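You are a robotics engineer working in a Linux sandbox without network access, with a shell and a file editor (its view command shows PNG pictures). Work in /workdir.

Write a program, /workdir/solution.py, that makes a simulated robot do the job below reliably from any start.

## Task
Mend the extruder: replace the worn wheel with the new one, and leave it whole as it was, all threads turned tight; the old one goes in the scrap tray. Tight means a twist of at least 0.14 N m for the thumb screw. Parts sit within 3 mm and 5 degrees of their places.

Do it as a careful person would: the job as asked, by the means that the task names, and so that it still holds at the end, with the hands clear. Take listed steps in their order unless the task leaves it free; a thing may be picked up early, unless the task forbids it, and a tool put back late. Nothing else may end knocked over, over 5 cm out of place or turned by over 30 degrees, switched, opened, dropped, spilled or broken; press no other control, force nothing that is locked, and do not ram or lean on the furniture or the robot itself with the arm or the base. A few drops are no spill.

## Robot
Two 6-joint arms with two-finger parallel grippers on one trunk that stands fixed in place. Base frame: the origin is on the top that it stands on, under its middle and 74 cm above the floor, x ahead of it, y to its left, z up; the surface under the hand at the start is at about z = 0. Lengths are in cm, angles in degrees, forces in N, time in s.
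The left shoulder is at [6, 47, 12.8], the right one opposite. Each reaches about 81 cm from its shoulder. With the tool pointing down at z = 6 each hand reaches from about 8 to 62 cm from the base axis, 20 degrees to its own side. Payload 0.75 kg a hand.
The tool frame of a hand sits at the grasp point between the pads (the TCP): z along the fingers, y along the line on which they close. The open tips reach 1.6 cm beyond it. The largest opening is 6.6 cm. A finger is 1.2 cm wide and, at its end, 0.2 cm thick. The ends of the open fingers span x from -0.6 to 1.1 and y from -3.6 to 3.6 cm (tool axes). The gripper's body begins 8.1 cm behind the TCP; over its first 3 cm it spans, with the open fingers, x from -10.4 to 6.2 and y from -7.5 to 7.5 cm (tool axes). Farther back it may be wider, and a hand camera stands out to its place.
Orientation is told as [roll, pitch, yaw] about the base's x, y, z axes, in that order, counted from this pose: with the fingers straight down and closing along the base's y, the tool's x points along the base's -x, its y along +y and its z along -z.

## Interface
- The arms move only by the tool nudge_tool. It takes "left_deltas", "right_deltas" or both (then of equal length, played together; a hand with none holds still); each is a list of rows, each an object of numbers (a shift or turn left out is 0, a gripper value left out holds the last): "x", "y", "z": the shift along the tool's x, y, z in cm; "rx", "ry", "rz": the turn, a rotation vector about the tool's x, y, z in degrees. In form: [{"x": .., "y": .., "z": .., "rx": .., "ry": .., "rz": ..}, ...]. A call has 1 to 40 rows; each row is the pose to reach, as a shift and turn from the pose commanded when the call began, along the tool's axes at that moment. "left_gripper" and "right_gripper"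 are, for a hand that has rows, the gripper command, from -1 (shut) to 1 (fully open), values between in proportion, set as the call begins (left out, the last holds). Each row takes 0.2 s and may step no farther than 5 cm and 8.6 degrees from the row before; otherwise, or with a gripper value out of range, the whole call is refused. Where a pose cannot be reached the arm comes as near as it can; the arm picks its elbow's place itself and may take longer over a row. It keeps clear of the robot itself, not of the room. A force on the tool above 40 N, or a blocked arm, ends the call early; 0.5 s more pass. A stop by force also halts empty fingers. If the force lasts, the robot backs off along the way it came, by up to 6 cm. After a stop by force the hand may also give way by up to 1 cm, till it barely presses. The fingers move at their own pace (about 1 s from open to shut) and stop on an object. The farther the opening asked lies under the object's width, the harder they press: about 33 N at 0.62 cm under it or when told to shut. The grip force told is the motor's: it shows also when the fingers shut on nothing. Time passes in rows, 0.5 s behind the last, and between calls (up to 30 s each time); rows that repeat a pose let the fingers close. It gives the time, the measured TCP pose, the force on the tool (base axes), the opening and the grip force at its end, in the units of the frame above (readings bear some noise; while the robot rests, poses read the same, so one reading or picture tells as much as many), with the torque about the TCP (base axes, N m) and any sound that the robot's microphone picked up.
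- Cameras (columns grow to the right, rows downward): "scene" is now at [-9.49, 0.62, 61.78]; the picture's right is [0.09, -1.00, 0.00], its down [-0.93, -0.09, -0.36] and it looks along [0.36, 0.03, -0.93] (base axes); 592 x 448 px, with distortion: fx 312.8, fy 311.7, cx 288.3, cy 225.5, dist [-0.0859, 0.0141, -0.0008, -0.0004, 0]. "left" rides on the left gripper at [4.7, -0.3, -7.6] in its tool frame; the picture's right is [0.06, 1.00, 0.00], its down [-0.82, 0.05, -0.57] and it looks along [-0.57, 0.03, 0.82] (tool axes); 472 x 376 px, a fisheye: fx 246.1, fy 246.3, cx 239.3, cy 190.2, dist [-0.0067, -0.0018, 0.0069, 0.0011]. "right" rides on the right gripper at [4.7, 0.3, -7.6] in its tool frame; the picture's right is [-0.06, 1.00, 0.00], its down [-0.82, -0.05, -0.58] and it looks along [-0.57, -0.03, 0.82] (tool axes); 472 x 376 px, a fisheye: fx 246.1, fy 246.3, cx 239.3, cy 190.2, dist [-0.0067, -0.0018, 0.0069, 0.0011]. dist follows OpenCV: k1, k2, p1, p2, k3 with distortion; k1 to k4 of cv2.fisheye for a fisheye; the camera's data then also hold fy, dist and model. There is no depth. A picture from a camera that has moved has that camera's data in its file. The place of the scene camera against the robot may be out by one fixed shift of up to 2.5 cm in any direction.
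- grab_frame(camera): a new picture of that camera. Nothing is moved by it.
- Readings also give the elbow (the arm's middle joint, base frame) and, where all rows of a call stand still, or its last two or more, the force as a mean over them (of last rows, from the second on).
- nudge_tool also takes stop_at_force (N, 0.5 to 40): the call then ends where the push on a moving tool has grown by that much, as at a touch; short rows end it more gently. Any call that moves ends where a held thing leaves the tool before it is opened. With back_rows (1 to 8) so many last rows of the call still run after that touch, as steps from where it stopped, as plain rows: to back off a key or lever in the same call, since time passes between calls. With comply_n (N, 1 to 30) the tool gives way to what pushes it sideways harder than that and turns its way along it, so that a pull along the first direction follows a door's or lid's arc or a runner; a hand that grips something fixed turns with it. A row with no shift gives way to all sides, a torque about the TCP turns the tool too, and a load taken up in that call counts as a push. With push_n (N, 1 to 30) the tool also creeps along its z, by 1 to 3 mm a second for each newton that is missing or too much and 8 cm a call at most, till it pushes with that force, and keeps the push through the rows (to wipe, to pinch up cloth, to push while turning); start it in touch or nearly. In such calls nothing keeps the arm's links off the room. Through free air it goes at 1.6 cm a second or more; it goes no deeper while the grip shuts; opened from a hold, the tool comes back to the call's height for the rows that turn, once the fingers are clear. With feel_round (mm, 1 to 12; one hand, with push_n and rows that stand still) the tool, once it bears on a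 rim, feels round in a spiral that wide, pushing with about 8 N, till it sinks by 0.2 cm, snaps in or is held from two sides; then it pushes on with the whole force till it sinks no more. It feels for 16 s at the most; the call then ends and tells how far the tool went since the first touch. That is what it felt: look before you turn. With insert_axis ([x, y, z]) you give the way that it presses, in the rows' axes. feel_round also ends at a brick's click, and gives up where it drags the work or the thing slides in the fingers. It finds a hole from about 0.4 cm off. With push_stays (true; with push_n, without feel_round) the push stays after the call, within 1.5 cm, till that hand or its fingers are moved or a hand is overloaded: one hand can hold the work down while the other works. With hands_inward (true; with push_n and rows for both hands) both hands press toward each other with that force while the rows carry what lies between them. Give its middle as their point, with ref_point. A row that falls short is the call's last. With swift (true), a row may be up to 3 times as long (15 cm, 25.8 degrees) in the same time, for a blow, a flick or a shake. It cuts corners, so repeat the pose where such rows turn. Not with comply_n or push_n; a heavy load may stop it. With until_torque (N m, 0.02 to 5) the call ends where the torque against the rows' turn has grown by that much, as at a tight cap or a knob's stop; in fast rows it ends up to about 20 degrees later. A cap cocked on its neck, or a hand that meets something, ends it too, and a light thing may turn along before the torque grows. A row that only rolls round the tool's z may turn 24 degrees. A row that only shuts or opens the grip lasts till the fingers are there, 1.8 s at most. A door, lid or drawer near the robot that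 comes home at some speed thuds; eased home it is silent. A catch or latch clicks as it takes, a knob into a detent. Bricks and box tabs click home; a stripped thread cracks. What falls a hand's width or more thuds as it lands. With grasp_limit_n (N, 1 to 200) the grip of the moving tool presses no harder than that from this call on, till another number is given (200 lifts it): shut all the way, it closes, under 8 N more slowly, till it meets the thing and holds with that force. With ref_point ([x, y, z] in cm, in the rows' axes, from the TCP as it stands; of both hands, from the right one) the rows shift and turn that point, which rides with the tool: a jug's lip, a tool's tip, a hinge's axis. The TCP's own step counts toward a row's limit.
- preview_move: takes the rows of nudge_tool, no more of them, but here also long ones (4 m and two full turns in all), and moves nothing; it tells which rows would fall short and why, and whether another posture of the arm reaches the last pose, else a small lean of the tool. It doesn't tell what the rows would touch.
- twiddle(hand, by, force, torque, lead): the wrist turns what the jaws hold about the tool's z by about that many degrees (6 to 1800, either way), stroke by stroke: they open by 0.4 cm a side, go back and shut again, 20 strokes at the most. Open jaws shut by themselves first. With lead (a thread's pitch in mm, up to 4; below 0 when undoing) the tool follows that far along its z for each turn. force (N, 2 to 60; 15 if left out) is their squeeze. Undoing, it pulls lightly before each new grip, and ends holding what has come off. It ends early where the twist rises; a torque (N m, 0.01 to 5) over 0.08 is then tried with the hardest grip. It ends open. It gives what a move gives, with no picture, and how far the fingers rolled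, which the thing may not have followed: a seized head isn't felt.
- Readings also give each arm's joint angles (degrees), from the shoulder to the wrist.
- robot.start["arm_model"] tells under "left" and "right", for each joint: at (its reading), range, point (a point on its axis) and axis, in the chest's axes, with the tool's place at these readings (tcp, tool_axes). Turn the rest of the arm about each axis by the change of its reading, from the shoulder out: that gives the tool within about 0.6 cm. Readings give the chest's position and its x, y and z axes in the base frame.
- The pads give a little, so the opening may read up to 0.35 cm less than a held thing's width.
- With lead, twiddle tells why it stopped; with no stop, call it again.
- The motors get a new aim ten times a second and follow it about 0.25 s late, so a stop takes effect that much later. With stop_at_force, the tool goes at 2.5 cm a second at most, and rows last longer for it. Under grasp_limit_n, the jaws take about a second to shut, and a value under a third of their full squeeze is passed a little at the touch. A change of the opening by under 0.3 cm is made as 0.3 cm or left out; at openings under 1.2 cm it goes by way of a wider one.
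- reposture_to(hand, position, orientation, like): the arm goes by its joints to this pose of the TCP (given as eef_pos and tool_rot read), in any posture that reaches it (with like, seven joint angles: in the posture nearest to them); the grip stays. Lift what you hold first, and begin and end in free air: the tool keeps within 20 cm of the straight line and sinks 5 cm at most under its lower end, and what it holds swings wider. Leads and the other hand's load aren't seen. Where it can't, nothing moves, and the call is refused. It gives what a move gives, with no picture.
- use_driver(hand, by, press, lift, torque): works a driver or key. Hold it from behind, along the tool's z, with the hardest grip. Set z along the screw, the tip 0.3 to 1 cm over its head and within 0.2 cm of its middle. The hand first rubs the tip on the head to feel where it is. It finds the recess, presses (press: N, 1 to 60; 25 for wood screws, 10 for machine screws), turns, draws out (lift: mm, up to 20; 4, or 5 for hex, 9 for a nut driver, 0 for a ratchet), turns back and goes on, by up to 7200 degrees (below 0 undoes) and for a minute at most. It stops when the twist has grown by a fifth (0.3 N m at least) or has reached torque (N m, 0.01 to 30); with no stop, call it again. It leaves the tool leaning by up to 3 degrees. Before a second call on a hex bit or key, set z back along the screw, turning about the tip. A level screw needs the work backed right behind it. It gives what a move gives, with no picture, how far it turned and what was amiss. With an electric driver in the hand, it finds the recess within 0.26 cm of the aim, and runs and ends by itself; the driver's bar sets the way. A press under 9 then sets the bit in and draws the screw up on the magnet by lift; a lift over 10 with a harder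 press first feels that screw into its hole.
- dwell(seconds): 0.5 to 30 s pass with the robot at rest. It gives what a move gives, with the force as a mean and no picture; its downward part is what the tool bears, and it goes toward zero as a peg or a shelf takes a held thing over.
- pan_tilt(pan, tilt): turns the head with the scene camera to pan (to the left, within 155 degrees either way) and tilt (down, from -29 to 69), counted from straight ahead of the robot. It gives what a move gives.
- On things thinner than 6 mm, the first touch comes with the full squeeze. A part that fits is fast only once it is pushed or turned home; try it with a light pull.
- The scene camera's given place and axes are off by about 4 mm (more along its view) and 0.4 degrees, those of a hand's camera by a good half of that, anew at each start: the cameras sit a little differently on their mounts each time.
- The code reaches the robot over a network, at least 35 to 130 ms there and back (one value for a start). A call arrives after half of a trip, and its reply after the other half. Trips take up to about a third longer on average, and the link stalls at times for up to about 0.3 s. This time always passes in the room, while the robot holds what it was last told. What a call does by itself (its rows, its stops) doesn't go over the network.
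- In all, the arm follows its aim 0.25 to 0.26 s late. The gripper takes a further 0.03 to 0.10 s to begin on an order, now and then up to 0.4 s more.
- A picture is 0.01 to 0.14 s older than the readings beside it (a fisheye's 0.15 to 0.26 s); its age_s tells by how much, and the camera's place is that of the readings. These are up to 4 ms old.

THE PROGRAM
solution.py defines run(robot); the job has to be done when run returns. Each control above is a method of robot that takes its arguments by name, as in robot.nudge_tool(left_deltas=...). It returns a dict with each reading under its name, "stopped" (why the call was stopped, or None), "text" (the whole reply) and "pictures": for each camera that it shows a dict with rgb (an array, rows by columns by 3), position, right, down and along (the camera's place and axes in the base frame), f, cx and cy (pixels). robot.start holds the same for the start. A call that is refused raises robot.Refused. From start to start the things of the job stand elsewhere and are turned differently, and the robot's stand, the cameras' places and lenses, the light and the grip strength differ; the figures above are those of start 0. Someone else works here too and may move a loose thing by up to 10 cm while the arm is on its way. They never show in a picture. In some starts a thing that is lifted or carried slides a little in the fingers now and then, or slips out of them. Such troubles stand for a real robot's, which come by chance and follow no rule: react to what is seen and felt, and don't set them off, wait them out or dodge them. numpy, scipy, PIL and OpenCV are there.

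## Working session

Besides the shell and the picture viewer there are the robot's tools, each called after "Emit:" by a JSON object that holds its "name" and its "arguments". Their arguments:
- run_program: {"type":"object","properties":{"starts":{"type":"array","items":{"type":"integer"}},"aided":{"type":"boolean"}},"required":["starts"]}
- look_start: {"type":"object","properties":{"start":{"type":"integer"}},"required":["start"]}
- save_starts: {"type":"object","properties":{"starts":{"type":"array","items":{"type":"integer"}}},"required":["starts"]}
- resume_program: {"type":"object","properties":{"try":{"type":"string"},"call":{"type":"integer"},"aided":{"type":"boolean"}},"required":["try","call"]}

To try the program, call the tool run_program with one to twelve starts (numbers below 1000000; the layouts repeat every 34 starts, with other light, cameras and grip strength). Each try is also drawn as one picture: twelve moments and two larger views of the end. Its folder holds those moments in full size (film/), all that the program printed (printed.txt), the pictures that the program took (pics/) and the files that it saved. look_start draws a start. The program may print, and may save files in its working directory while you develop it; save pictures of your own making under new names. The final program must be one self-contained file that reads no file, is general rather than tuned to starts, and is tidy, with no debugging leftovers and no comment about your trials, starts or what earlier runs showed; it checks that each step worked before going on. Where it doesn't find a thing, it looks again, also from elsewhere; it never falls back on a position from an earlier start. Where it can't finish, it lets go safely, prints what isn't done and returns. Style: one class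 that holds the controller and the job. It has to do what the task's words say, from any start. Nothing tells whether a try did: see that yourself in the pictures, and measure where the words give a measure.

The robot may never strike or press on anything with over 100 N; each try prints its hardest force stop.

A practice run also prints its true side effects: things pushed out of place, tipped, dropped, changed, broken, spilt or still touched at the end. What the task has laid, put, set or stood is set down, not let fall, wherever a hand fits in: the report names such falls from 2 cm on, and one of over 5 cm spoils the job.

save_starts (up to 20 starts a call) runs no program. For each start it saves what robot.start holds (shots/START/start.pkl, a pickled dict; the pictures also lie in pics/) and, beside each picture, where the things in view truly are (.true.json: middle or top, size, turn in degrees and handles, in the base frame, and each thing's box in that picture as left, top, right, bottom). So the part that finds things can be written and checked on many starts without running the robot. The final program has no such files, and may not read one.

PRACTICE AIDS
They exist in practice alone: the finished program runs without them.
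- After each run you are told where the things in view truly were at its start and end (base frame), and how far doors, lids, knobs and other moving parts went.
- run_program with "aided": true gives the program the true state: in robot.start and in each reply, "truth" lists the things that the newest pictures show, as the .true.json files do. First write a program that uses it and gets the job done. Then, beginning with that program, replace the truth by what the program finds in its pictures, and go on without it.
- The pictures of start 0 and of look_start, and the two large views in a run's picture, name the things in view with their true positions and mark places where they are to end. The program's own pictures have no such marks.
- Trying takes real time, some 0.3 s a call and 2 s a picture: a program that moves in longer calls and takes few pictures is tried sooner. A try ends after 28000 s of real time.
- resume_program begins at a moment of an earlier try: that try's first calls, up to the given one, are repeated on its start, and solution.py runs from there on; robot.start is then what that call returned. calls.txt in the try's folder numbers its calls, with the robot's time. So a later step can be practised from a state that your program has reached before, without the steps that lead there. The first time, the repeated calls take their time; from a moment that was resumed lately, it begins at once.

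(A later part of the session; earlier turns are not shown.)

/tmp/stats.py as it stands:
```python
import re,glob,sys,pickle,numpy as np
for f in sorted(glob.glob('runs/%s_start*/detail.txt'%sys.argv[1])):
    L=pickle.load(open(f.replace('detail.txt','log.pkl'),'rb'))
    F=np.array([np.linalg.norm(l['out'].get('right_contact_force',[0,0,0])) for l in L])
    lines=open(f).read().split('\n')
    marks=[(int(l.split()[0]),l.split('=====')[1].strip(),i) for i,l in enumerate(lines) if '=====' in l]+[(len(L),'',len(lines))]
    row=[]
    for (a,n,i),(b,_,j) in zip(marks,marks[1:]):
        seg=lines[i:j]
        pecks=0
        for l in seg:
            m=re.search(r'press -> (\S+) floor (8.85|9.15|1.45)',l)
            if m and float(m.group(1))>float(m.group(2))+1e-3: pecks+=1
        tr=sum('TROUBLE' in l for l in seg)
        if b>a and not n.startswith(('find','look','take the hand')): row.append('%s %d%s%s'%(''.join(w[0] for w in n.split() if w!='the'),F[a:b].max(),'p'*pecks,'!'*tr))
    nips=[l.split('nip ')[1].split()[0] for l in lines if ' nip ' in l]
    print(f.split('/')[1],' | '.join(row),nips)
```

Emit:
{"name": "run_program", "arguments": {"starts": [1,2,4,5,7,8,11,12], "aided": true}}

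```text
start 1: the program ran to its end; ended at 862 s after 731 calls; force stops 0; side effects: none; picture: runs/037_start1/film.png
truly, at the start (base frame, cm): new wheel middle [5.5, -21.0, 0.8], turned 63.0 degrees; reduction gear middle [12.0, -6.0, 7.8], turned -90.0 degrees; extruder bridge middle [12.0, -6.0, 9.1], turned -90.0 degrees; thumb screw middle [12.0, -1.4, 9.6], turned -90.0 degrees; thumb screw middle [12.0, -10.6, 9.6], turned -90.0 degrees; scrap top [16.5, 5.8, 0.4], turned 177.0 degrees; leaflet middle [42.1, -32.0, 13.3], turned 90.0 degrees; screw block middle [18.0, -24.0, 0.9], turned -90.0 degrees; leaflet middle [41.5, 16.1, 13.3], turned -84.0 degrees
truly, at the end (base frame, cm): reduction gear middle [12.0, -6.0, 7.8], turned -151.0 degrees; extruder bridge middle [12.0, -6.0, 9.1], turned -90.0 degrees; thumb screw middle [12.0, -1.4, 9.6], turned 35.0 degrees; thumb screw middle [12.0, -10.6, 9.6], turned -74.0 degrees; worn wheel middle [16.8, 5.9, 1.2], turned -88.0 degrees; scrap top [16.5, 5.7, 0.4], turned 177.0 degrees; leaflet middle [42.1, -32.0, 13.3], turned 90.0 degrees; screw block middle [18.6, -23.9, 0.9], turned -90.0 degrees; leaflet middle [41.5, 16.1, 13.3], turned -84.0 degrees
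PLAN [('fit the gear', 0.2)]
fit the new wheel: the new wheel is not where it was
fit the gear: injected slip
The extruder is mended.

start 2: the program ran to its end; ended at 1128 s after 1023 calls; force stops 0; side effects: none; picture: runs/037_start2/film.png
truly, at the start (base frame, cm): new wheel middle [5.2, -17.0, 0.8], turned -164.0 degrees; reduction gear middle [12.0, -6.0, 7.8], turned -90.0 degrees; extruder bridge middle [12.0, -6.0, 9.1], turned -90.0 degrees; thumb screw middle [12.0, -1.4, 9.6], turned -90.0 degrees; thumb screw middle [12.0, -10.6, 9.6], turned -90.0 degrees; scrap top [12.0, 14.0, 0.4], turned -90.0 degrees; leaflet middle [42.1, -32.0, 13.3], turned 90.0 degrees; screw block middle [18.0, -24.0, 0.9], turned -90.0 degrees; leaflet middle [42.1, 14.6, 13.3], turned -83.0 degrees
truly, at the end (base frame, cm): reduction gear middle [12.0, -6.0, 7.8], turned -90.0 degrees; extruder bridge middle [12.0, -6.0, 9.1], turned -90.0 degrees; thumb screw middle [11.8, 2.7, 1.0], turned 179.0 degrees; thumb screw middle [12.0, -10.6, 9.6], turned -6.0 degrees; worn wheel middle [12.0, 15.4, 1.2], turned -91.0 degrees; scrap top [12.1, 14.2, 0.4], turned -90.0 degrees; screw block middle [18.1, -24.0, 0.9], turned -92.0 degrees; leaflet middle [42.1, -32.0, 13.3], turned 90.0 degrees; leaflet middle [42.1, 14.6, 13.3], turned -83.0 degrees
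PLAN [('new wheel', 0.2)]
fit the new wheel: injected slip
fit the gear: the gear is not where it was
fit the left screw: the left screw does not go into its place
tighten the left screw: the fingers missed the head of the left screw
tighten the left screw: the left screw is not where it was
tighten the left screw: the left screw is not where it was
tighten the left screw: the left screw is not where it was
tighten the left screw: the left screw is not where it was
Not done: tighten the left screw

start 4: the program ran to its end; ended at 935 s after 795 calls; force stops 0; side effects: none; picture: runs/037_start4/film.png
truly, at the start (base frame, cm): new wheel middle [3.3, -20.0, 0.8], turned -137.0 degrees; reduction gear middle [12.0, -6.0, 7.8], turned -90.0 degrees; extruder bridge middle [12.0, -6.0, 9.1], turned -90.0 degrees; thumb screw middle [12.0, -1.4, 9.6], turned -90.0 degrees; thumb screw middle [12.0, -10.6, 9.6], turned -90.0 degrees; scrap top [12.0, 14.0, 0.4], turned -90.0 degrees; leaflet middle [42.1, -32.0, 13.3], turned 90.0 degrees; screw block middle [18.0, -24.0, 0.9], turned -90.0 degrees; leaflet middle [33.7, 19.1, 13.3], turned -85.0 degrees; thumb nut middle [64.0, -34.5, 0.7], turned 90.0 degrees
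truly, at the end (base frame, cm): reduction gear middle [12.0, -6.0, 7.8], turned -17.0 degrees; extruder bridge middle [12.0, -6.0, 9.1], turned -90.0 degrees; thumb screw middle [24.0, 1.0, 0.8], turned -142.0 degrees; thumb screw middle [12.0, -10.6, 9.6], turned -9.0 degrees; worn wheel middle [12.0, 14.5, 1.2], turned -90.0 degrees; scrap top [12.0, 13.7, 0.4], turned -90.0 degrees; leaflet middle [42.1, -32.0, 13.3], turned 90.0 degrees; screw block middle [17.4, -24.2, 0.9], turned -90.0 degrees; leaflet middle [33.7, 19.2, 13.3], turned -85.0 degrees
PLAN [('fit the left', 0.3)]
fit the left screw: injected slip
tighten the left screw: the fingers missed the head of the left screw
tighten the left screw: the fingers missed the head of the left screw
tighten the left screw: the fingers missed the head of the left screw
tighten the left screw: the fingers missed the head of the left screw
tighten the left screw: the fingers missed the head of the left screw
Not done: tighten the left screw

start 5: the program ran to its end; ended at 1103 s after 849 calls; force stops 0; side effects: ex screw1 on the floor; picture: runs/037_start5/film.png
truly, at the start (base frame, cm): new wheel middle [6.1, -15.6, 0.8], turned 112.0 degrees; reduction gear middle [12.0, -6.0, 7.8], turned -90.0 degrees; extruder bridge middle [12.0, -6.0, 9.1], turned -90.0 degrees; thumb screw middle [12.0, -1.4, 9.6], turned -90.0 degrees; thumb screw middle [12.0, -10.6, 9.6], turned -90.0 degrees; scrap top [12.0, 14.0, 0.4], turned -90.0 degrees; leaflet middle [42.1, -32.0, 13.3], turned 90.0 degrees; screw block middle [18.0, -24.0, 0.9], turned -90.0 degrees; leaflet middle [36.1, 22.9, 13.3], turned -74.0 degrees; thumb nut middle [64.0, -29.5, 0.7], turned 90.0 degrees
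truly, at the end (base frame, cm): reduction gear middle [12.0, -6.0, 7.8], turned -89.0 degrees; extruder bridge middle [3.8, -10.9, 0.4], turned -88.0 degrees; thumb screw middle [12.0, -1.4, 9.9], turned 16.0 degrees; worn wheel middle [12.0, 15.0, 1.2], turned -90.0 degrees; scrap top [12.0, 14.1, 0.4], turned -90.0 degrees; leaflet middle [36.1, 22.9, 13.3], turned -74.0 degrees; leaflet middle [42.1, -32.0, 13.3], turned 90.0 degrees; screw block middle [17.4, -24.0, 0.9], turned -91.0 degrees
PLAN [('out the right', 0.6)]
take out the right screw: injected slip
fit the right screw: the right screw does not go down to its seat
tighten the right screw: the fingers missed the head of the right screw
tighten the right screw: the fingers missed the head of the right screw
tighten the right screw: the fingers missed the head of the right screw
tighten the right screw: the fingers missed the head of the right screw
tighten the right screw: the fingers missed the head of the right screw
Not done: tighten the right screw, tighten the left screw

start 7: the program ran to its end; ended at 975 s after 805 calls; force stops 0; side effects: none; picture: runs/037_start7/film.png
truly, at the start (base frame, cm): new wheel middle [17.5, -0.9, 0.8], turned -166.0 degrees; reduction gear middle [12.0, -6.0, 7.8], turned -90.0 degrees; extruder bridge middle [12.0, -6.0, 9.1], turned -90.0 degrees; thumb screw middle [12.0, -1.4, 9.6], turned -90.0 degrees; thumb screw middle [12.0, -10.6, 9.6], turned -90.0 degrees; scrap top [12.0, 14.0, 0.4], turned -90.0 degrees; leaflet middle [36.7, 16.5, 13.3], turned -86.0 degrees; leaflet middle [42.1, -32.0, 13.3], turned 90.0 degrees; screw block middle [18.0, -24.0, 0.9], turned -90.0 degrees; scrap tray middle [12.0, 14.0,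 1.3], turned -90.0 degrees; thumb nut middle [64.0, -29.5, 0.7], turned 90.0 degrees; thick ball bearing middle [66.5, -18.5, 0.4], turned 90.0 degrees; ring roller middle [69.5, -34.0, 0.7], turned 90.0 degrees
truly, at the end (base frame, cm): new wheel middle [12.0, -6.0, 6.2], turned 111.0 degrees; reduction gear middle [12.0, -6.0, 7.8], turned -89.0 degrees; extruder bridge middle [12.0, -6.0, 9.1], turned -90.0 degrees; thumb screw middle [12.0, -1.4, 9.6], turned 25.0 degrees; thumb screw middle [12.0, -10.6, 9.6], turned -9.0 degrees; worn wheel middle [11.8, 12.2, 1.2], turned -91.0 degrees; scrap top [11.8, 13.6, 0.4], turned -90.0 degrees; leaflet middle [42.1, -32.0, 13.3], turned 90.0 degrees; screw block middle [17.6, -24.1, 0.9], turned -90.0 degrees; leaflet middle [36.7, 16.5, 13.3], turned -86.0 degrees
PLAN [('fit the bridge', 0.2)]
fit the new wheel: the new wheel is not where it was
fit the bridge: injected slip
The extruder is mended.

start 8: the program ran to its end; ended at 839 s after 744 calls; force stops 0; side effects: none; picture: runs/037_start8/film.png
truly, at the start (base frame, cm): new wheel middle [17.6, 4.0, 0.8], turned 151.0 degrees; reduction gear middle [12.0, -6.0, 7.8], turned -90.0 degrees; extruder bridge middle [12.0, -6.0, 9.1], turned -90.0 degrees; thumb screw middle [12.0, -1.4, 9.6], turned -90.0 degrees; thumb screw middle [12.0, -10.6, 9.6], turned -90.0 degrees; scrap top [12.0, 14.0, 0.4], turned -90.0 degrees; leaflet middle [42.3, -31.9, 13.3], turned 90.0 degrees; leaflet middle [35.8, 25.0, 13.3], turned -92.0 degrees; screw block middle [18.0, -24.0, 0.9], turned -90.0 degrees; scrap tray middle [12.0, 14.0, 1.3], turned -90.0 degrees; thumb nut middle [64.0, -29.5, 0.7], turned 90.0 degrees; thumb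 nut middle [64.0, -34.5, 0.7], turned 90.0 degrees; output flange middle [67.5, 9.0, 2.3], turned 90.0 degrees; thick ball bearing middle [66.5, -18.5, 0.4], turned 90.0 degrees; ring roller middle [69.5, -29.5, 0.7], turned 90.0 degrees; ring roller middle [69.5, -34.0, 0.7], turned 90.0 degrees
truly, at the end (base frame, cm): new wheel middle [12.0, -6.0, 6.2], turned 47.0 degrees; reduction gear middle [12.0, -6.0, 7.8], turned -89.0 degrees; extruder bridge middle [12.0, -6.0, 9.1], turned -90.0 degrees; thumb screw middle [12.0, -1.4, 9.6], turned -26.0 degrees; thumb screw middle [12.0, -10.6, 9.6], turned 49.0 degrees; worn wheel middle [12.4, 14.7, 1.2], turned -90.0 degrees; scrap top [12.1, 13.8, 0.4], turned -90.0 degrees; screw block middle [18.4, -23.8, 0.9], turned -89.0 degrees; leaflet middle [42.3, -31.9, 13.3], turned 90.0 degrees; leaflet middle [35.8, 25.0, 13.3], turned -92.0 degrees
PLAN [('off the bridge', 0.7)]
take off the bridge: injected slip
The extruder is mended.

start 11: the program ran to its end; ended at 876 s after 787 calls; force stops 0; side effects: none; picture: runs/037_start11/film.png
truly, at the start (base frame, cm): new wheel middle [19.7, -11.0, 0.8], turned -100.0 degrees; reduction gear middle [12.0, -6.0, 7.8], turned -90.0 degrees; extruder bridge middle [12.0, -6.0, 9.1], turned -90.0 degrees; thumb screw middle [12.0, -1.4, 9.6], turned -90.0 degrees; thumb screw middle [12.0, -10.6, 9.6], turned -90.0 degrees; scrap top [12.0, 14.0, 0.4], turned -90.0 degrees; leaflet middle [42.1, -32.0, 13.3], turned 90.0 degrees; leaflet middle [37.9, 25.7, 13.3], turned -88.0 degrees; scrap tray middle [12.0, 14.0, 1.3], turned -90.0 degrees; screw block middle [18.0, -24.0, 0.9], turned -90.0 degrees; thumb nut middle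 [64.0, -29.5, 0.7], turned 90.0 degrees; thumb nut middle [64.0, -24.5, 0.7], turned 90.0 degrees; thumb nut middle [64.0, -34.5, 0.7], turned 90.0 degrees
truly, at the end (base frame, cm): new wheel middle [12.0, -6.0, 6.2], turned 19.0 degrees; reduction gear middle [12.0, -6.0, 7.8], turned -90.0 degrees; extruder bridge middle [12.0, -6.0, 9.1], turned -90.0 degrees; thumb screw middle [12.0, -1.4, 9.6], turned -27.0 degrees; thumb screw middle [12.0, -10.6, 9.6], turned -15.0 degrees; worn wheel middle [12.0, 14.5, 1.1], turned 180.0 degrees; scrap top [11.9, 14.1, 0.4], turned -90.0 degrees; leaflet middle [42.1, -32.0, 13.3], turned 90.0 degrees; screw block middle [17.8, -24.2, 0.9], turned -90.0 degrees; leaflet middle [37.9, 25.7, 13.3], turned -88.0 degrees
PLAN [('worn', 0.5)]
put the worn wheel in the tray: injected slip
The extruder is mended.

start 12: the program ran to its end; ended at 855 s after 756 calls; force stops 0; side effects: none; picture: runs/037_start12/film.png
truly, at the start (base frame, cm): new wheel middle [17.7, 2.5, 0.8], turned -179.0 degrees; reduction gear middle [12.0, -6.0, 7.8], turned -90.0 degrees; extruder bridge middle [12.0, -6.0, 9.1], turned -90.0 degrees; thumb screw middle [12.0, -1.4, 9.6], turned -90.0 degrees; thumb screw middle [12.0, -10.6, 9.6], turned -90.0 degrees; scrap top [12.0, 14.0, 0.4], turned -90.0 degrees; leaflet middle [37.4, 16.5, 13.3], turned -71.0 degrees; screw block middle [18.0, -24.0, 0.9], turned -90.0 degrees; scrap tray middle [12.0, 14.0, 1.3], turned -90.0 degrees; leaflet middle [42.1, -32.0, 13.3], turned 90.0 degrees
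truly, at the end (base frame, cm): new wheel middle [12.0, -6.0, 6.2], turned -163.0 degrees; reduction gear middle [12.0, -6.0, 7.8], turned -65.0 degrees; extruder bridge middle [12.0, -6.0, 9.1], turned -90.0 degrees; thumb screw middle [12.0, -1.4, 9.6], turned -8.0 degrees; thumb screw middle [12.0, -10.6, 9.6], turned -7.0 degrees; worn wheel middle [11.8, 12.6, 1.2], turned -89.0 degrees; scrap top [11.8, 13.6, 0.4], turned -90.0 degrees; leaflet middle [42.1, -32.0, 13.3], turned 90.0 degrees; screw block middle [17.5, -23.9, 0.9], turned -92.0 degrees; leaflet middle [37.4, 16.5, 13.3], turned -71.0 degrees
PLAN [('off the gear', 0.7)]
take off the gear: injected slip
The extruder is mended.
```

```bash
cd /workdir && python3 /tmp/stats.py 037; awk '/===== fit the left screw/,0' runs/037_start2/detail.txt | grep -v "  step" | cut -c1-190 | head -90
```

```text
037_start1 tors 16 | tols 14 | tob 16 | tog 19 | pwwit 7 | fnw 24! | fg 20! | fb 16p | frs 17 | fls 14 | trs 9 | tls 9 ['0.31', '0.29']
037_start11 tors 19 | tols 19pp | tob 13 | tog 22 | pwwit 11! | fnw 17 | fg 18p | fb 21 | frs 19 | fls 15 | trs 11 | tls 14 ['0.30', '0.05', '0.05', '0.31']
037_start12 tors 19p | tols 17 | tob 10 | tog 6! | pwwit 7 | fnw 19 | fg 18 | fb 16 | frs 15 | fls 14 | trs 13 | tls 16 ['0.28', '0.07', '0.05', '0.28']
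037_start2 tors 15 | tols 16 | tob 10 | tog 20 | pwwit 7 | fnw 26p! | fg 22! | fb 17 | frs 13 | fls 23pppppppppp! | trs 12 | tls 7!!!!! ['0.30']
037_start4 tors 19 | tols 14p | tob 20 | tog 12 | pwwit 9 | fnw 17 | fg 14 | fb 14 | frs 15 | fls 20! | trs 13 | tls 9!!!!! ['0.35']
037_start5 tors 10! | tols 15 | tob 13 | tog 23 | pwwit 7 | fnw 17 | fg 22p | fb 17 | frs 34! | fls 13 | trs 8!!!!! []
037_start7 tors 18 | tols 20ppppp | tob 10 | tog 21 | pwwit 8 | fnw 16! | fg 23 | fb 17! | frs 17pp | fls 14 | trs 8 | tls 14 ['0.33', '0.32']
037_start8 tors 16 | tols 23p | tob 6! | tog 11 | pwwit 10 | fnw 19 | fg 15 | fb 19p | frs 16p | fls 13p | trs 14 | tls 13 ['0.32', '0.29']
 510   578 ===== fit the left screw
 513   582 orient screw block [ 0.5  -2.38 16.05] err [-1.2   0.52 -0.22 -4.76  1.07 -2.27] fit 0.87 141
 515   583 orient screw block [-0.14 -1.8   6.85] err [-1.1   0.4  -0.31 -4.83  1.07 -2.22] fit 0.98 136
 521   590 close left screw 1.82 32.9 moved [0.02 0.03 0.02] F [-1.58 -1.81  0.42]
 525   593 choose [12.53 -1.68 12.56] yaw 91 axis [-0.  0. -1.] cost 0.0 crowd 0.0 strain 0.0 2 options 0.0 s
 528   597 orient extruder [-0.05  5.4  15.92] err [-0.19 -0.53  0.81 -4.3   0.57  0.11] fit 0.94 101 load [ 0.01  5.17 12.85] TRUE [-0.1  5.2 12.9] 25.0 2 bridge TRUE [0.  0.  8.7] -90.0 0
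 528   597 refine left screw [-0.01  5.18 12.64] -2.1 0.74 23 in hand [ 0.34 -0.    3.27] was [ 0.34 -0.02  3.06] TRUE [-0.1  5.2 12.9] 25.0 2
 531   600 orient extruder [-0.07  5.02 13.38] err [ 0.02  0.15 -0.33 -4.6   1.4   0.23] fit 0.98 131 load [-0.06  4.66 10.33] TRUE [-0.1  4.5 10.3] 27.0 0 bridge TRUE [0.  0.  8.7] -90.0 0
 531   600 refine left screw [-0.08  4.65 10.12] 0.4 0.61 19 in hand [ 0.34 -0.    3.27] was [ 0.34 -0.02  3.06] TRUE [-0.1  4.5 10.3] 27.0 0
 537   606 press -> 9.51 floor 9.15
 539   607 orient extruder [ 0.03  5.09 13.53] err [-0.01  0.22 -0.29 -4.62  1.32  0.27] fit 0.98 129 load [ 0.06  4.75 10.47] TRUE [ 0.   4.6 10.5] 27.0 2 bridge TRUE [0.  0.  8.7] -90.0 0
 539   607 refine left screw [ 0.04  4.75 10.24] -0.5 0.65 20 in hand [ 0.34 -0.    3.29] was [ 0.34 -0.02  3.06] TRUE [ 0.   4.6 10.5] 27.0 2
 548   616 press -> 9.41 floor 9.15
 550   618 orient extruder [-0.1   4.91 13.4 ] err [-0.02  0.08 -0.09 -4.58  1.14  0.26] fit 0.99 132 load [-0.1   4.57 10.34] TRUE [-0.1  4.4 10.4] 28.0 5 bridge TRUE [0.  0.  8.7] -90.0 0
 550   618 refine left screw [-0.1   4.57 10.11] -0.4 0.72 23 in hand [ 0.34 -0.02  3.29] was [ 0.34 -0.02  3.06] TRUE [-0.1  4.4 10.4] 28.0 5
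 556   624 press -> 9.41 floor 9.15
 559   626 orient extruder [ 0.01  5.13 13.52] err [ 0.04  0.11 -0.23 -4.69  1.3   0.41] fit 0.99 128 load [ 0.03  4.81 10.46] TRUE [ 0.   4.6 10.5] 29.0 7 bridge TRUE [0.  0.  8.7] -90.0 0
 559   626 refine left screw [ 0.04  4.81 10.32] -0.0 0.35 12 in hand [ 0.34 -0.03  3.2 ] was [ 0.34 -0.02  3.06] TRUE [ 0.   4.6 10.5] 29.0 7
 567   634 press -> 9.41 floor 9.15
 571   637 orient extruder [ 0.12  5.06 13.52] err [ 0.02  0.31 -0.45 -4.63  1.47  0.34] fit 0.99 129 load [ 0.13  4.73 10.46] TRUE [ 0.1  4.4 11.9] 29.0 10 bridge TRUE [0.  0.  8.7] -90.0 0
 571   637 refine left screw [ 0.14  4.73 10.23] -0.2 0.68 23 in hand [ 0.34 -0.03  3.29] was [ 0.34 -0.02  3.06] TRUE [ 0.1  4.4 11.9] 29.0 10
 580   646 press -> 9.38 floor 9.15
 584   650 orient extruder [-0.07  4.92 13.21] err [-0.01  0.25 -0.39 -4.62  1.46  0.34] fit 1.00 133 load [-0.06  4.58 10.15] TRUE [-0.1  4.3 11.5] 29.0 10 bridge TRUE [0.  0.  8.7] -90.0 0
 584   650 refine left screw [-0.04  4.58  9.93] 0.0 0.56 19 in hand [ 0.34 -0.04  3.28] was [ 0.34 -0.02  3.06] TRUE [-0.1  4.3 11.5] 29.0 10
 587   653 press -> 9.40 floor 9.15
 590   655 orient extruder [-0.1   4.69 13.44] err [-0.03  0.17 -0.28 -4.57  1.33  0.25] fit 0.99 135 load [-0.08  4.36 10.38] TRUE [-0.1  4.  11.8] 29.0 10 bridge TRUE [0.  0.  8.7] -90.0 0
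 590   655 refine left screw [-0.04  4.36 10.15] 0.1 0.65 22 in hand [ 0.34 -0.06  3.29] was [ 0.34 -0.02  3.06] TRUE [-0.1  4.  11.8] 29.0 10
 594   659 press -> 9.42 floor 9.15
 598   663 orient extruder [-0.07  5.29 13.44] err [ 0.04  0.15 -0.23 -4.58  1.31  0.41] fit 0.99 128 load [-0.05  4.96 10.38] TRUE [-0.1  4.7 11.8] 29.0 10 bridge TRUE [0.  0.  8.7] -90.0 0
 598   663 refine left screw [-0.05  4.96 10.15] -0.2 0.59 20 in hand [ 0.34 -0.02  3.28] was [ 0.34 -0.02  3.06] TRUE [-0.1  4.7 11.8] 29.0 10
 604   669 press -> 9.34 floor 9.15
 608   672 orient extruder [ 0.1   4.48 13.33] err [ 0.04  0.28 -0.41 -4.7   1.48  0.35] fit 0.98 138 load [ 0.1   4.13 10.27] TRUE [ 0.1  3.8 11.7] 30.0 11 bridge TRUE [0.  0.  8.7] -90.0 0
 608   672 refine left screw [ 0.14  4.13 10.03] -0.0 0.65 22 in hand [ 0.34 -0.06  3.3 ] was [ 0.34 -0.02  3.06] TRUE [ 0.1  3.8 11.7] 30.0 11
 613   677 press -> 9.38 floor 9.15
 616   680 orient extruder [-0.15  5.16 13.6 ] err [ 0.06  0.1  -0.18 -4.67  1.27  0.34] fit 0.98 127 load [-0.14  4.84 10.54] TRUE [-0.1  4.5 11.9] 30.0 11 bridge TRUE [0.  0.  8.7] -90.0 0
 616   680 refine left screw [-0.15  4.84 10.32] -0.2 0.67 22 in hand [ 0.34 -0.01  3.28] was [ 0.34 -0.02  3.06] TRUE [-0.1  4.5 11.9] 30.0 11
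 620   684 press -> 9.32 floor 9.15
 622   685 choose [21.98 -1.67  3.06] yaw 91 axis [-0.  0. -1.] cost 5.2 crowd 0.0 strain 0.0 1040 options 0.0 s
 631   696 press -> -0.04 floor -1.30
 632   698 let go left screw [ 9.59  4.73 -0.05]
 632   698 TROUBLE the left screw does not go into its place
 637   703 orient extruder [ 0.31  0.78 15.31] err [-0.23  0.02 -0.13 -4.68  1.16  0.13] fit 0.91 214
 637   703 locate left screw
 638   703 sight left screw 0.08 [-4.99 -0.76  0.  ] TRUE (array([9.3, 8.5, 1.3]), -22.0, 180) (array([ 0. , -4.6,  9.9]), 27.0, 0)
 640   704 sight left screw 0.21 [17.66 38.5   0.  ] TRUE (array([9.3, 8.5, 1.3]), -22.0, 180) (array([ 0. , -4.6,  9.9]), 27.0, 0)
 644   710 sight left screw 0.89 [9.07 8.55 0.  ] TRUE [9.3 8.5 1.3] -22.0 180
 645   710 choose [17.6  2.   7. ] yaw 180 axis [ 0.  0. -1.] cost 10.0 crowd 0.0 strain 0.0 36 options 0.0 s
 648   713 sight left screw 0.90 [9.67 8.35 0.  ] TRUE [9.3 8.5 1.3] -22.0 180
 648   713 study left screw True 180 [9.68 8.47 2.6 ] TRUE [9.3 8.5 1.3] -22.0 180
 648   713 located left screw 180 [9.68 8.47 2.6 ] 
 652   713 choose [22.13  2.21  1.77] yaw 105 axis [ 0.  0. -1.] cost 90.5 crowd 0.0 strain 0.8 96 options 0.1 s
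 657   722 sight left screw 0.93 [9.87 8.15 0.  ] TRUE [9.3 8.5 1.3] -22.0 180
 659   724 refine left screw [9.75 8.21 2.6 ] 14.6 0.37 36 in hand [0.27 0.01 4.7 ] was [ 0.36 -0.09  4.7 ] TRUE [9.3 8.5 1.3] -22.0 180
 661   725 refine left screw [9.72 8.13 2.6 ] 14.6 0.41 38 in hand [0.35 0.05 1.27] was [ 0.27 -0.    1.27] TRUE [9.3 8.5 1.3] -22.0 180
 666   730 press -> -0.11 floor -4.00
 668   731 refine left screw [9.75 8.05 2.69] 14.6 0.46 42 in hand [ 0.32  0.02 -1.02] was [ 0.23  0.03 -1.02] TRUE [9.3 8.5 1.3] -22.0 180
 674   736 refine left screw [9.72 8.12 2.69] 14.6 0.37 34 in hand [ 0.18  0.02 -0.89] was [ 0.26  0.   -0.89] TRUE [9.3 8.5 1.3] -22.0 180
 676   738 close left screw 1.85 32.5 moved [0.04 0.08 0.19] F [-0.33 -1.3  -0.37]
 677   738 refine left screw [9.77 8.15 2.69] 14.6 0.27 17 in hand [ 0.26  0.03 -0.66] was [ 0.27  0.09 -0.66] TRUE [9.3 8.5 1.4] -22.0 180
 679   738 choose [  1.84 -15.8    1.94] yaw 135 axis [-0.  0. -1.] cost 100.1 crowd 0.0 strain 0.0 4160 options 0.8 s
 689   757 press -> -0.19 floor -1.30
 690   758 let go left screw [-10.76  -9.26   2.4 ]
 691   758 choose [  4.   -12.54   7.  ] yaw 60 axis [ 0.  0. -1.] cost 8.0 crowd 0.0 strain 0.0 36 options 0.0 s
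 697   768 sight left screw 0.91 [-10.84  -9.32   0.  ] TRUE [-10.6  -9.5   1.3] 9.0 180
 697   768 study left screw True 180 [-10.81  -9.27   2.6 ] TRUE [-10.6  -9.5   1.3] 9.0 180
 698   768 choose [  2.5  -16.61   1.47] yaw -45 axis [-0.45  0.45 -0.77] cost 74.5 crowd 0.0 strain 0.0 96 options 0.0 s
 703   777 sight left screw 0.93 [-10.84  -8.72   0.  ] TRUE [-10.6  -9.5   1.3] 9.0 180
 705   779 refine left screw [-10.4   -8.91   2.6 ] -135.4 0.56 57 in hand [-3.03  0.48  3.22] was [-2.69  0.32  3.52] TRUE [-10.6  -9.5   1.3] 9.0 180
 708   782 refine left screw [-10.45  -8.99   2.6 ] -135.4 0.54 53 in hand [ 0.05 -0.22  1.46] was [ 0.07 -0.12  1.47] TRUE [-10.6  -9.5   1.3] 9.0 180
 714   787 press -> 0.00 floor -4.00
 716   788 refine left screw [-10.51  -9.17   2.81] -135.4 0.30 29 in hand [ 1.1  -0.42 -0.43] was [ 1.17 -0.26 -0.38] TRUE [-10.6  -9.5   1.3] 9.0 180
 722   793 refine left screw [-10.48  -9.15   2.81] -135.4 0.36 35 in hand [ 1.4   0.21 -0.19] was [ 1.41  0.18 -0.19] TRUE [-10.6  -9.5   1.3] 9.0 180
 724   796 close left screw 1.85 32.7 moved [0.01 0.02 0.01] F [-0.68 -2.07  1.79]
 725   796 refine left screw [-10.45  -9.11   2.81] -135.4 0.27 19 in hand [ 1.37 -0.02 -0.23] was [ 1.36 -0.07 -0.24] TRUE [-10.5  -9.4   1.3] 9.0 180
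 727   796 choose [  8.99 -21.99   1.84] yaw 0 axis [ 0.76  0.01 -0.65] cost 58.8 crowd 0.0 strain 0.0 6240 options 0.6 s
 737   814 press -> -0.07 floor -1.30
 738   815 let go left screw [ -4.8  -15.33   0.88]
 739   815 choose [  7.93 -18.01   7.  ] yaw 90 axis [ 0.  0. -1.] cost 7.0 crowd 0.0 strain 0.0 36 options 0.0 s
 745   826 sight left screw 0.65 [ -2.88 -15.37   0.  ] TRUE [ -3.  -15.4   1. ] 93.0 90
 745   826 study left screw True 63 [ -4.05 -15.33   0.19] TRUE [ -3.  -15.4   1. ] 93.0 90
 746   826 choose [ 11.34 -21.96   1.75] yaw -0 axis [-0.64  0.   -0.77] cost 14.5 crowd 0.0 strain 0.0 8 options 0.0 s
 751   835 sight left screw 0.67 [ -3.27 -14.77   0.  ] TRUE [ -3.  -15.4   1. ] 93.0 90
 753   837 refine left screw [ -4.98 -15.1    0.19] -88.3 0.38 31 in hand [-2.47 -0.58  6.72] was [-2.37 -0.24  6.82] TRUE [ -3.  -15.4   1. ] 93.0 90
 755   838 refine left screw [ -5.   -15.1    0.19] -87.6 0.29 22 in hand [-0.42 -0.07  4.72] was [-0.43 -0.08  4.7 ] TRUE [ -3.  -15.4   1. ] 93.0 90
 762   845 press -> -0.21 floor -4.00
 764   846 refine left screw [ -5.01 -15.32   0.45] -87.4 0.27 20 in hand [ 1.09 -0.13  2.73] was [1.07 0.1  2.72] TRUE [ -3.  -15.4   1. ] 93.0 90
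 770   851 refine left screw [ -4.95 -15.16   0.45] -88.8 0.31 23 in hand [1.07 0.08 3.04] was [ 1.12 -0.08  3.08] TRUE [ -3.  -15.4   1. ] 93.0 90
 773   854 close left screw 1.85 33.4 moved [0.08 0.12 0.06] F [-1.95 -2.32  0.83]
 774   854 refine left screw [ -4.97 -15.18   0.45] -88.8 0.28 15 in hand [ 1.07 -0.19  3.07] was [ 1.06 -0.17  3.06] TRUE [ -3.  -15.2   1. ] 92.0 90
 775   854 choose [12.37 -2.23 12.74] yaw 90 axis [-0.01  0.39 -0.92] cost 0.0 crowd 0.0 strain 0.0 2 options 0.0 s
```

```bash
cd /workdir && awk '/===== fit the left screw/,0' runs/037_start2/detail.txt | grep -E "  step|press" | cut -c1-120 | sed -n 4,34p; cat > /tmp/pecks.py <<'E'
import re,glob,sys,numpy as np
np.set_printoptions(precision=2,suppress=True,linewidth=200)
from collections import defaultdict
R=defaultdict(list)
for f in sorted(glob.glob('runs/%s_start*/detail.txt'%sys.argv[1])):
    stage='';last=None;done=False;zf=None
    for l in open(f):
        if '=====' in l: stage=l.split('=====')[1].strip(); last=None; done=False
        m=re.search(r'orient (\w+).*?load \[(.*?)\] TRUE \[(.*?)\] (\S+) (\S+)',l)
        if m and not done:
            a,b=(np.array(x.split(),float) for x in m.group(2,3))
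            if m.group(1)=='screw': b=b-(6,-18,0)
            last=(b-a,float(m.group(5))); zf=None
        m=re.search(r'refine.*in hand \[(.*?)\] was \[(.*?)\]',l)
        if m and not done and zf is None and last:
            a,b=(np.array(x.split(),float) for x in m.group(1,2)); zf=(a-b)[2]
        m=re.search(r'press -> (\S+) floor (8.85|9.15|1.45)',l)
        if m and not done and last:
            done=True; R[stage].append((f.split('/')[1],*last[0],last[1],zf or 0,float(m.group(1))<=float(m.group(2))+1e-3))
for s,rows in R.items():
    if 'out' in s: continue
    print(s)
    print('  '+' | '.join('%s %+.2f %+.2f z%+.2f%s'%(r[0][1:3]+r[0][9:],r[1],r[2],r[5],'' if r[6] else ' MISS') for r in rows))
    A=np.array([r[1:6] for r in rows]); print('  mean',A.mean(0),'sd',A.std(0))
E
python3 /tmp/pecks.py '03[67]'
```

```text
 534   603   step [-0.01  4.4   9.85] miss [0.   0.19 0.04] F [1.1 6.1 0.6]
 535   604   step [-0.04  4.5   9.55] miss [ 0.04  0.11 -0.  ] F [ 0.4 -1.4  7.3]
 536   605   step [-0.03  4.54  9.55] miss [ 0.03  0.07 -0.3 ] F [-0.5 -6.7  6.3]
 537   606   step [-0.02  4.66  9.51] miss [ 0.02 -0.03 -0.26] F [ 0.8 -4.9  8.3]
 537   606 press -> 9.51 floor 9.15
 545   613   step [0.03 4.5  9.95] miss [-0.02  0.09  0.  ] F [0.2 0.6 0.3]
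 546   614   step [0.04 4.6  9.66] miss [-0.02 -0.   -0.01] F [-0.3 -0.3  1.2]
 547   615   step [-0.12  4.63  9.46] miss [ 0.11 -0.03 -0.1 ] F [0.6 0.  9.8]
 548   616   step [-0.1   4.77  9.41] miss [ 0.1  -0.14 -0.25] F [-0.5  3.1 15. ]
 548   616 press -> 9.41 floor 9.15
 553   620   step [ 0.1   4.51 10.1 ] miss [-0.09 -0.02 -0.14] F [2.1 6.4 0.4]
 554   622   step [-0.04  4.37  9.59] miss [0.05 0.1  0.22] F [ 0.9 -0.6  1.3]
 555   623   step [-0.01  4.48  9.41] miss [ 0.02  0.   -0.13] F [-0.1 -0.2  9.3]
 556   624   step [0.   4.58 9.41] miss [-0.01 -0.09 -0.29] F [-0.3  0.4 14.8]
 556   624 press -> 9.41 floor 9.15
 565   632   step [0.05 4.78 9.95] miss [-0.05 -0.04 -0.2 ] F [-0.1  1.   2.3]
 566   633   step [0.06 4.65 9.43] miss [-0.06  0.06  0.22] F [0.7 0.9 9.3]
 567   634   step [0.05 4.79 9.4 ] miss [-0.05 -0.03 -0.28] F [ 1.   1.8 15.7]
 567   634 press -> 9.41 floor 9.15
 577   643   step [ 0.15  4.62 10.06] miss [-0.02 -0.02 -0.16] F [0.8 6.1 0.7]
 578   644   step [0.04 4.53 9.77] miss [ 0.07  0.07 -0.01] F [1.4 4.7 0.8]
 579   645   step [0.03 4.64 9.39] miss [ 0.08 -0.03  0.07] F [-0.1  0.7  5.5]
 580   646   step [0.05 4.69 9.38] miss [ 0.07 -0.07 -0.29] F [-1.   0.3 12.9]
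 580   646 press -> 9.38 floor 9.15
 586   652   step [-0.19  4.49  9.65] miss [0.06 0.1  0.44] F [-0.7 -1.2  0.3]
 587   653   step [-0.18  4.62  9.4 ] miss [ 0.06 -0.03 -0.05] F [-0.5  0.2 11.2]
 587   653 press -> 9.40 floor 9.15
 592   657   step [0.19 4.21 9.92] miss [-0.19  0.15  0.15] F [ 0.7 -0.8  1. ]
 593   658   step [0.2  4.45 9.53] miss [-0.2  -0.08  0.09] F [-0.3 -1.5  0.7]
 594   659   step [0.11 4.47 9.41] miss [-0.1  -0.09 -0.18] F [ 1.8  1.4 11. ]
 594   659 press -> 9.42 floor 9.15
fit the new wheel
  3626 +0.01 +0.15 z-0.55 | 3627 +0.00 +0.07 z-0.07 | 3631 +0.04 +0.00 z-0.09 | 3633 +0.04 +0.07 z-0.08 MISS | 366 -0.08 -0.04 z-0.04 | 369 -0.02 -0.03 z-0.03 MISS | 371 +0.06 -0.01 z-0.10 | 3711 -0.04 -0.03 z+0.09 | 3712 +0.06 +0.08 z-0.07 | 372 +0.01 +0.07 z-0.09 MISS | 374 +0.04 +0.05 z-0.05 | 375 -0.01 +0.01 z-0.12 | 377 +0.02 -0.08 z-0.02 | 378 +0.06 +0.02 z-0.11
  mean [ 0.01  0.02 -0.08  0.29 -0.09] sd [0.04 0.06 0.07 0.45 0.14]
fit the gear
  3626 +0.02 +0.09 z+0.10 MISS | 3627 -0.03 +0.18 z+0.06 | 3631 +0.02 +0.05 z-0.04 | 3633 +0.00 +0.04 z+0.10 | 366 +0.05 +0.07 z+0.01 MISS | 369 +0.00 +0.11 z-0.01 MISS | 371 -0.04 +0.09 z+0.01 | 3711 +0.02 +0.10 z+0.01 MISS | 3712 +0.00 +0.14 z+0.02 | 372 -0.01 -0.03 z+0.00 | 374 -0.03 +0.04 z-0.01 | 375 +0.02 +0.07 z+0.02 MISS | 377 +0.00 +0.09 z+0.00 | 378 -0.03 +0.10 z+0.04
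  mean [-0.    0.08 -0.16  0.21  0.02] sd [0.02 0.05 0.07 0.41 0.04]
fit the bridge
  3626 +0.05 +0.03 z+0.03 | 3627 -0.03 +0.00 z+0.00 MISS | 3631 +0.01 +0.00 z-0.01 | 3633 -0.02 -0.01 z+0.00 | 366 +0.02 -0.03 z-0.01 MISS | 369 -0.04 -0.03 z+0.01 | 371 -0.04 -0.01 z+0.00 MISS | 3711 +0.00 -0.01 z+0.01 | 3712 +0.01 +0.04 z+0.00 | 372 -0.02 +0.00 z+0.00 | 374 +0.05 -0.01 z+0.01 | 375 -0.06 +0.03 z+0.01 | 377 +0.01 -0.01 z+0.00 | 378 +0.04 -0.01 z+0.01 MISS
  mean [-0.   -0.   -0.07  0.43  0.  ] sd [0.03 0.02 0.04 0.49 0.01]
fit the right screw
  3626 +0.08 +0.11 z+0.03 | 3627 -0.06 -0.06 z+0.18 MISS | 3631 -0.06 +0.08 z+0.06 | 3633 -0.01 +0.03 z+0.19 | 366 +0.05 -0.06 z+0.10 | 369 +0.03 +0.04 z+0.03 | 371 -0.12 +0.01 z+0.06 | 3711 +0.04 -0.03 z+0.04 | 3712 -0.07 +0.10 z-0.04 | 372 +0.02 -0.08 z+0.20 | 374 -0.05 -0.03 z+0.06 | 375 +0.11 +0.04 z-0.24 | 377 +0.06 +0.12 z-0.07 MISS | 378 +0.03 +0.13 z-0.01 MISS
  mean [0.   0.03 0.05 2.36 0.04] sd [0.06 0.07 0.46 6.85 0.11]
fit the left screw
  3626 +0.01 +0.14 z+0.07 MISS | 3627 +0.00 +0.05 z+0.16 | 3631 +0.06 +0.01 z+0.06 | 3633 -0.02 +0.12 z-0.20 MISS | 366 -0.02 +0.01 z-0.03 | 369 -0.10 +0.08 z+0.15 | 371 +0.01 +0.09 z-0.03 | 3711 -0.09 -0.08 z+0.07 | 3712 -0.06 -0.01 z+0.04 | 372 -0.04 -0.16 z+0.21 MISS | 374 +0.10 +0.47 z-0.86 | 375 -0.08 -0.07 z+0.13 | 377 -0.07 +0.06 z-0.01 | 378 +0.08 +0.12 z-0.06 MISS
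  mean [-0.02  0.06 -0.01  0.71 -0.02] sd [0.06 0.14 0.21 0.7  0.25]
```

```bash
cd /workdir && cat > /tmp/pecks2.py <<'E'
import re,glob,sys,numpy as np
from collections import defaultdict
R=defaultdict(list);S=defaultdict(list)
for f in sorted(glob.glob('runs/%s_start*/detail.txt'%sys.argv[1])):
    stage='';st=[]
    for l in open(f):
        if '=====' in l: stage=l.split('=====')[1].strip()
        m=re.search(r'step \[(.*?)\] miss \[(.*?)\] F \[(.*?)\]',l)
        if m: st.append((float(m.group(1).split()[2]),float(m.group(3).split()[2]))); continue
        m=re.search(r'press -> (\S+) floor (\S+)',l)
        if m and m.group(2) in('8.85','9.15','1.45'):
            ok=float(m.group(1))<=float(m.group(2))+1e-3
            R[stage.replace('right ','').replace('left ',''),ok].append(st)
        elif m and m.group(2) in ('5.10','6.70','8.40','8.30','0.30'): S[stage].append(float(m.group(1)))
        st=[]
for (s,ok),rows in sorted(R.items()):
    if ok: print(s,'ok',len(rows),'max F',sorted(int(max(x[1] for x in r)) for r in rows))
    else: print(s,'miss',len(rows),[tuple(int(x[1]) for x in r[-3:]) for r in rows][:16])
for s,v in S.items(): print(s,np.sort(v))
E
python3 /tmp/pecks2.py '03[467]'
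```

```text
fit the bridge miss 4 [(0, 7, 14), (1, 6, 10), (0, 1, 14), (0, 0, 14)]
fit the bridge ok 21 max F [1, 1, 2, 3, 3, 4, 5, 5, 5, 6, 6, 7, 7, 8, 10, 10, 13, 14, 14, 14, 15]
fit the gear miss 9 [(2, 2, 10), (2, 9, 15), (0, 1, 11), (2, 2, 14), (0, 1, 14), (0, 1, 10), (0, 4, 8), (3, 6, 11), (0, 2, 13)]
fit the gear ok 22 max F [1, 2, 2, 2, 2, 2, 2, 2, 2, 2, 3, 3, 3, 3, 3, 3, 3, 3, 4, 4, 5, 6]
fit the new wheel miss 3 [(1, 4, 14), (1, 8, 11), (0, 1, 14)]
fit the new wheel ok 22 max F [1, 1, 2, 2, 2, 2, 2, 2, 2, 2, 2, 2, 2, 2, 3, 3, 3, 3, 4, 4, 5, 8]
fit the screw miss 25 [(1, 9, 14), (9,), (0, 8), (8, 12), (0, 2, 9), (8, 8), (1, 5, 7), (1, 1, 8), (1, 2, 10), (5, 5, 2), (2, 1, 13), (7, 6, 8), (1, 9, 15), (1, 9, 14), (2, 9, 15), (0, 5, 12)]
fit the screw ok 43 max F [1, 1, 1, 1, 1, 1, 1, 1, 1, 1, 2, 2, 2, 2, 2, 2, 2, 2, 2, 2, 2, 2, 2, 2, 2, 2, 2, 2, 2, 2, 2, 2, 3, 3, 3, 4, 4, 5, 5, 5, 7, 8, 11]
take out the screw miss 25 [(1, 2, 17), (2, 2, 13), (2, 2, 17), (0, 1, 11), (2, 1, 11), (15,), (12,), (19,), (19,), (18,), (1, 1, 11), (1, 1, 14), (2, 6, 17), (0, 9, 17), (2, 2, 13), (2, 5, 19)]
take out the screw ok 42 max F [1, 1, 2, 2, 2, 2, 2, 2, 2, 2, 2, 2, 2, 2, 2, 2, 2, 2, 2, 2, 2, 2, 2, 2, 2, 2, 2, 2, 2, 2, 2, 2, 2, 3, 3, 3, 3, 3, 3, 3, 5, 5]
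take out the right screw [0.31 0.32 0.38 0.41 0.45 0.45 0.48 0.49 0.49 0.49 0.5  0.5  0.5  0.51
 0.52 0.53 0.53 0.53 0.53 0.56 0.68]
take out the left screw [0.38 0.38 0.41 0.42 0.44 0.5  0.5  0.5  0.5  0.5  0.51 0.52 0.52 0.55
 0.55 0.55 0.55 0.56 0.56 0.58 0.63]
fit the new wheel [5.38 5.38 5.39 5.39 5.4  5.41 5.42 5.42 5.43 5.43 5.43 5.43 5.44 5.45
 5.46 5.46 5.47 5.52 5.52 5.54 5.64 5.65]
fit the gear [6.87 6.9  6.93 6.96 6.97 6.98 6.98 7.   7.05 7.06 7.07 7.07 7.08 7.09
 7.13 7.14 7.14 7.15 7.16 7.2  7.25 7.54]
fit the bridge [8.66 8.67 8.71 8.72 8.73 8.73 8.73 8.73 8.74 8.74 8.74 8.74 8.74 8.76
 8.76 8.76 8.76 8.76 8.8  8.8  8.81]
fit the right screw [8.52 8.59 8.59 8.59 8.61 8.62 8.62 8.63 8.64 8.65 8.65 8.65 8.68 8.68
 8.68 8.69 8.69 8.7  8.74 8.86 8.89 8.92 8.95]
fit the left screw [8.5  8.56 8.57 8.61 8.61 8.62 8.63 8.64 8.64 8.64 8.64 8.66 8.67 8.68
 8.7  8.71 8.75 8.79 8.83 8.9 ]
```

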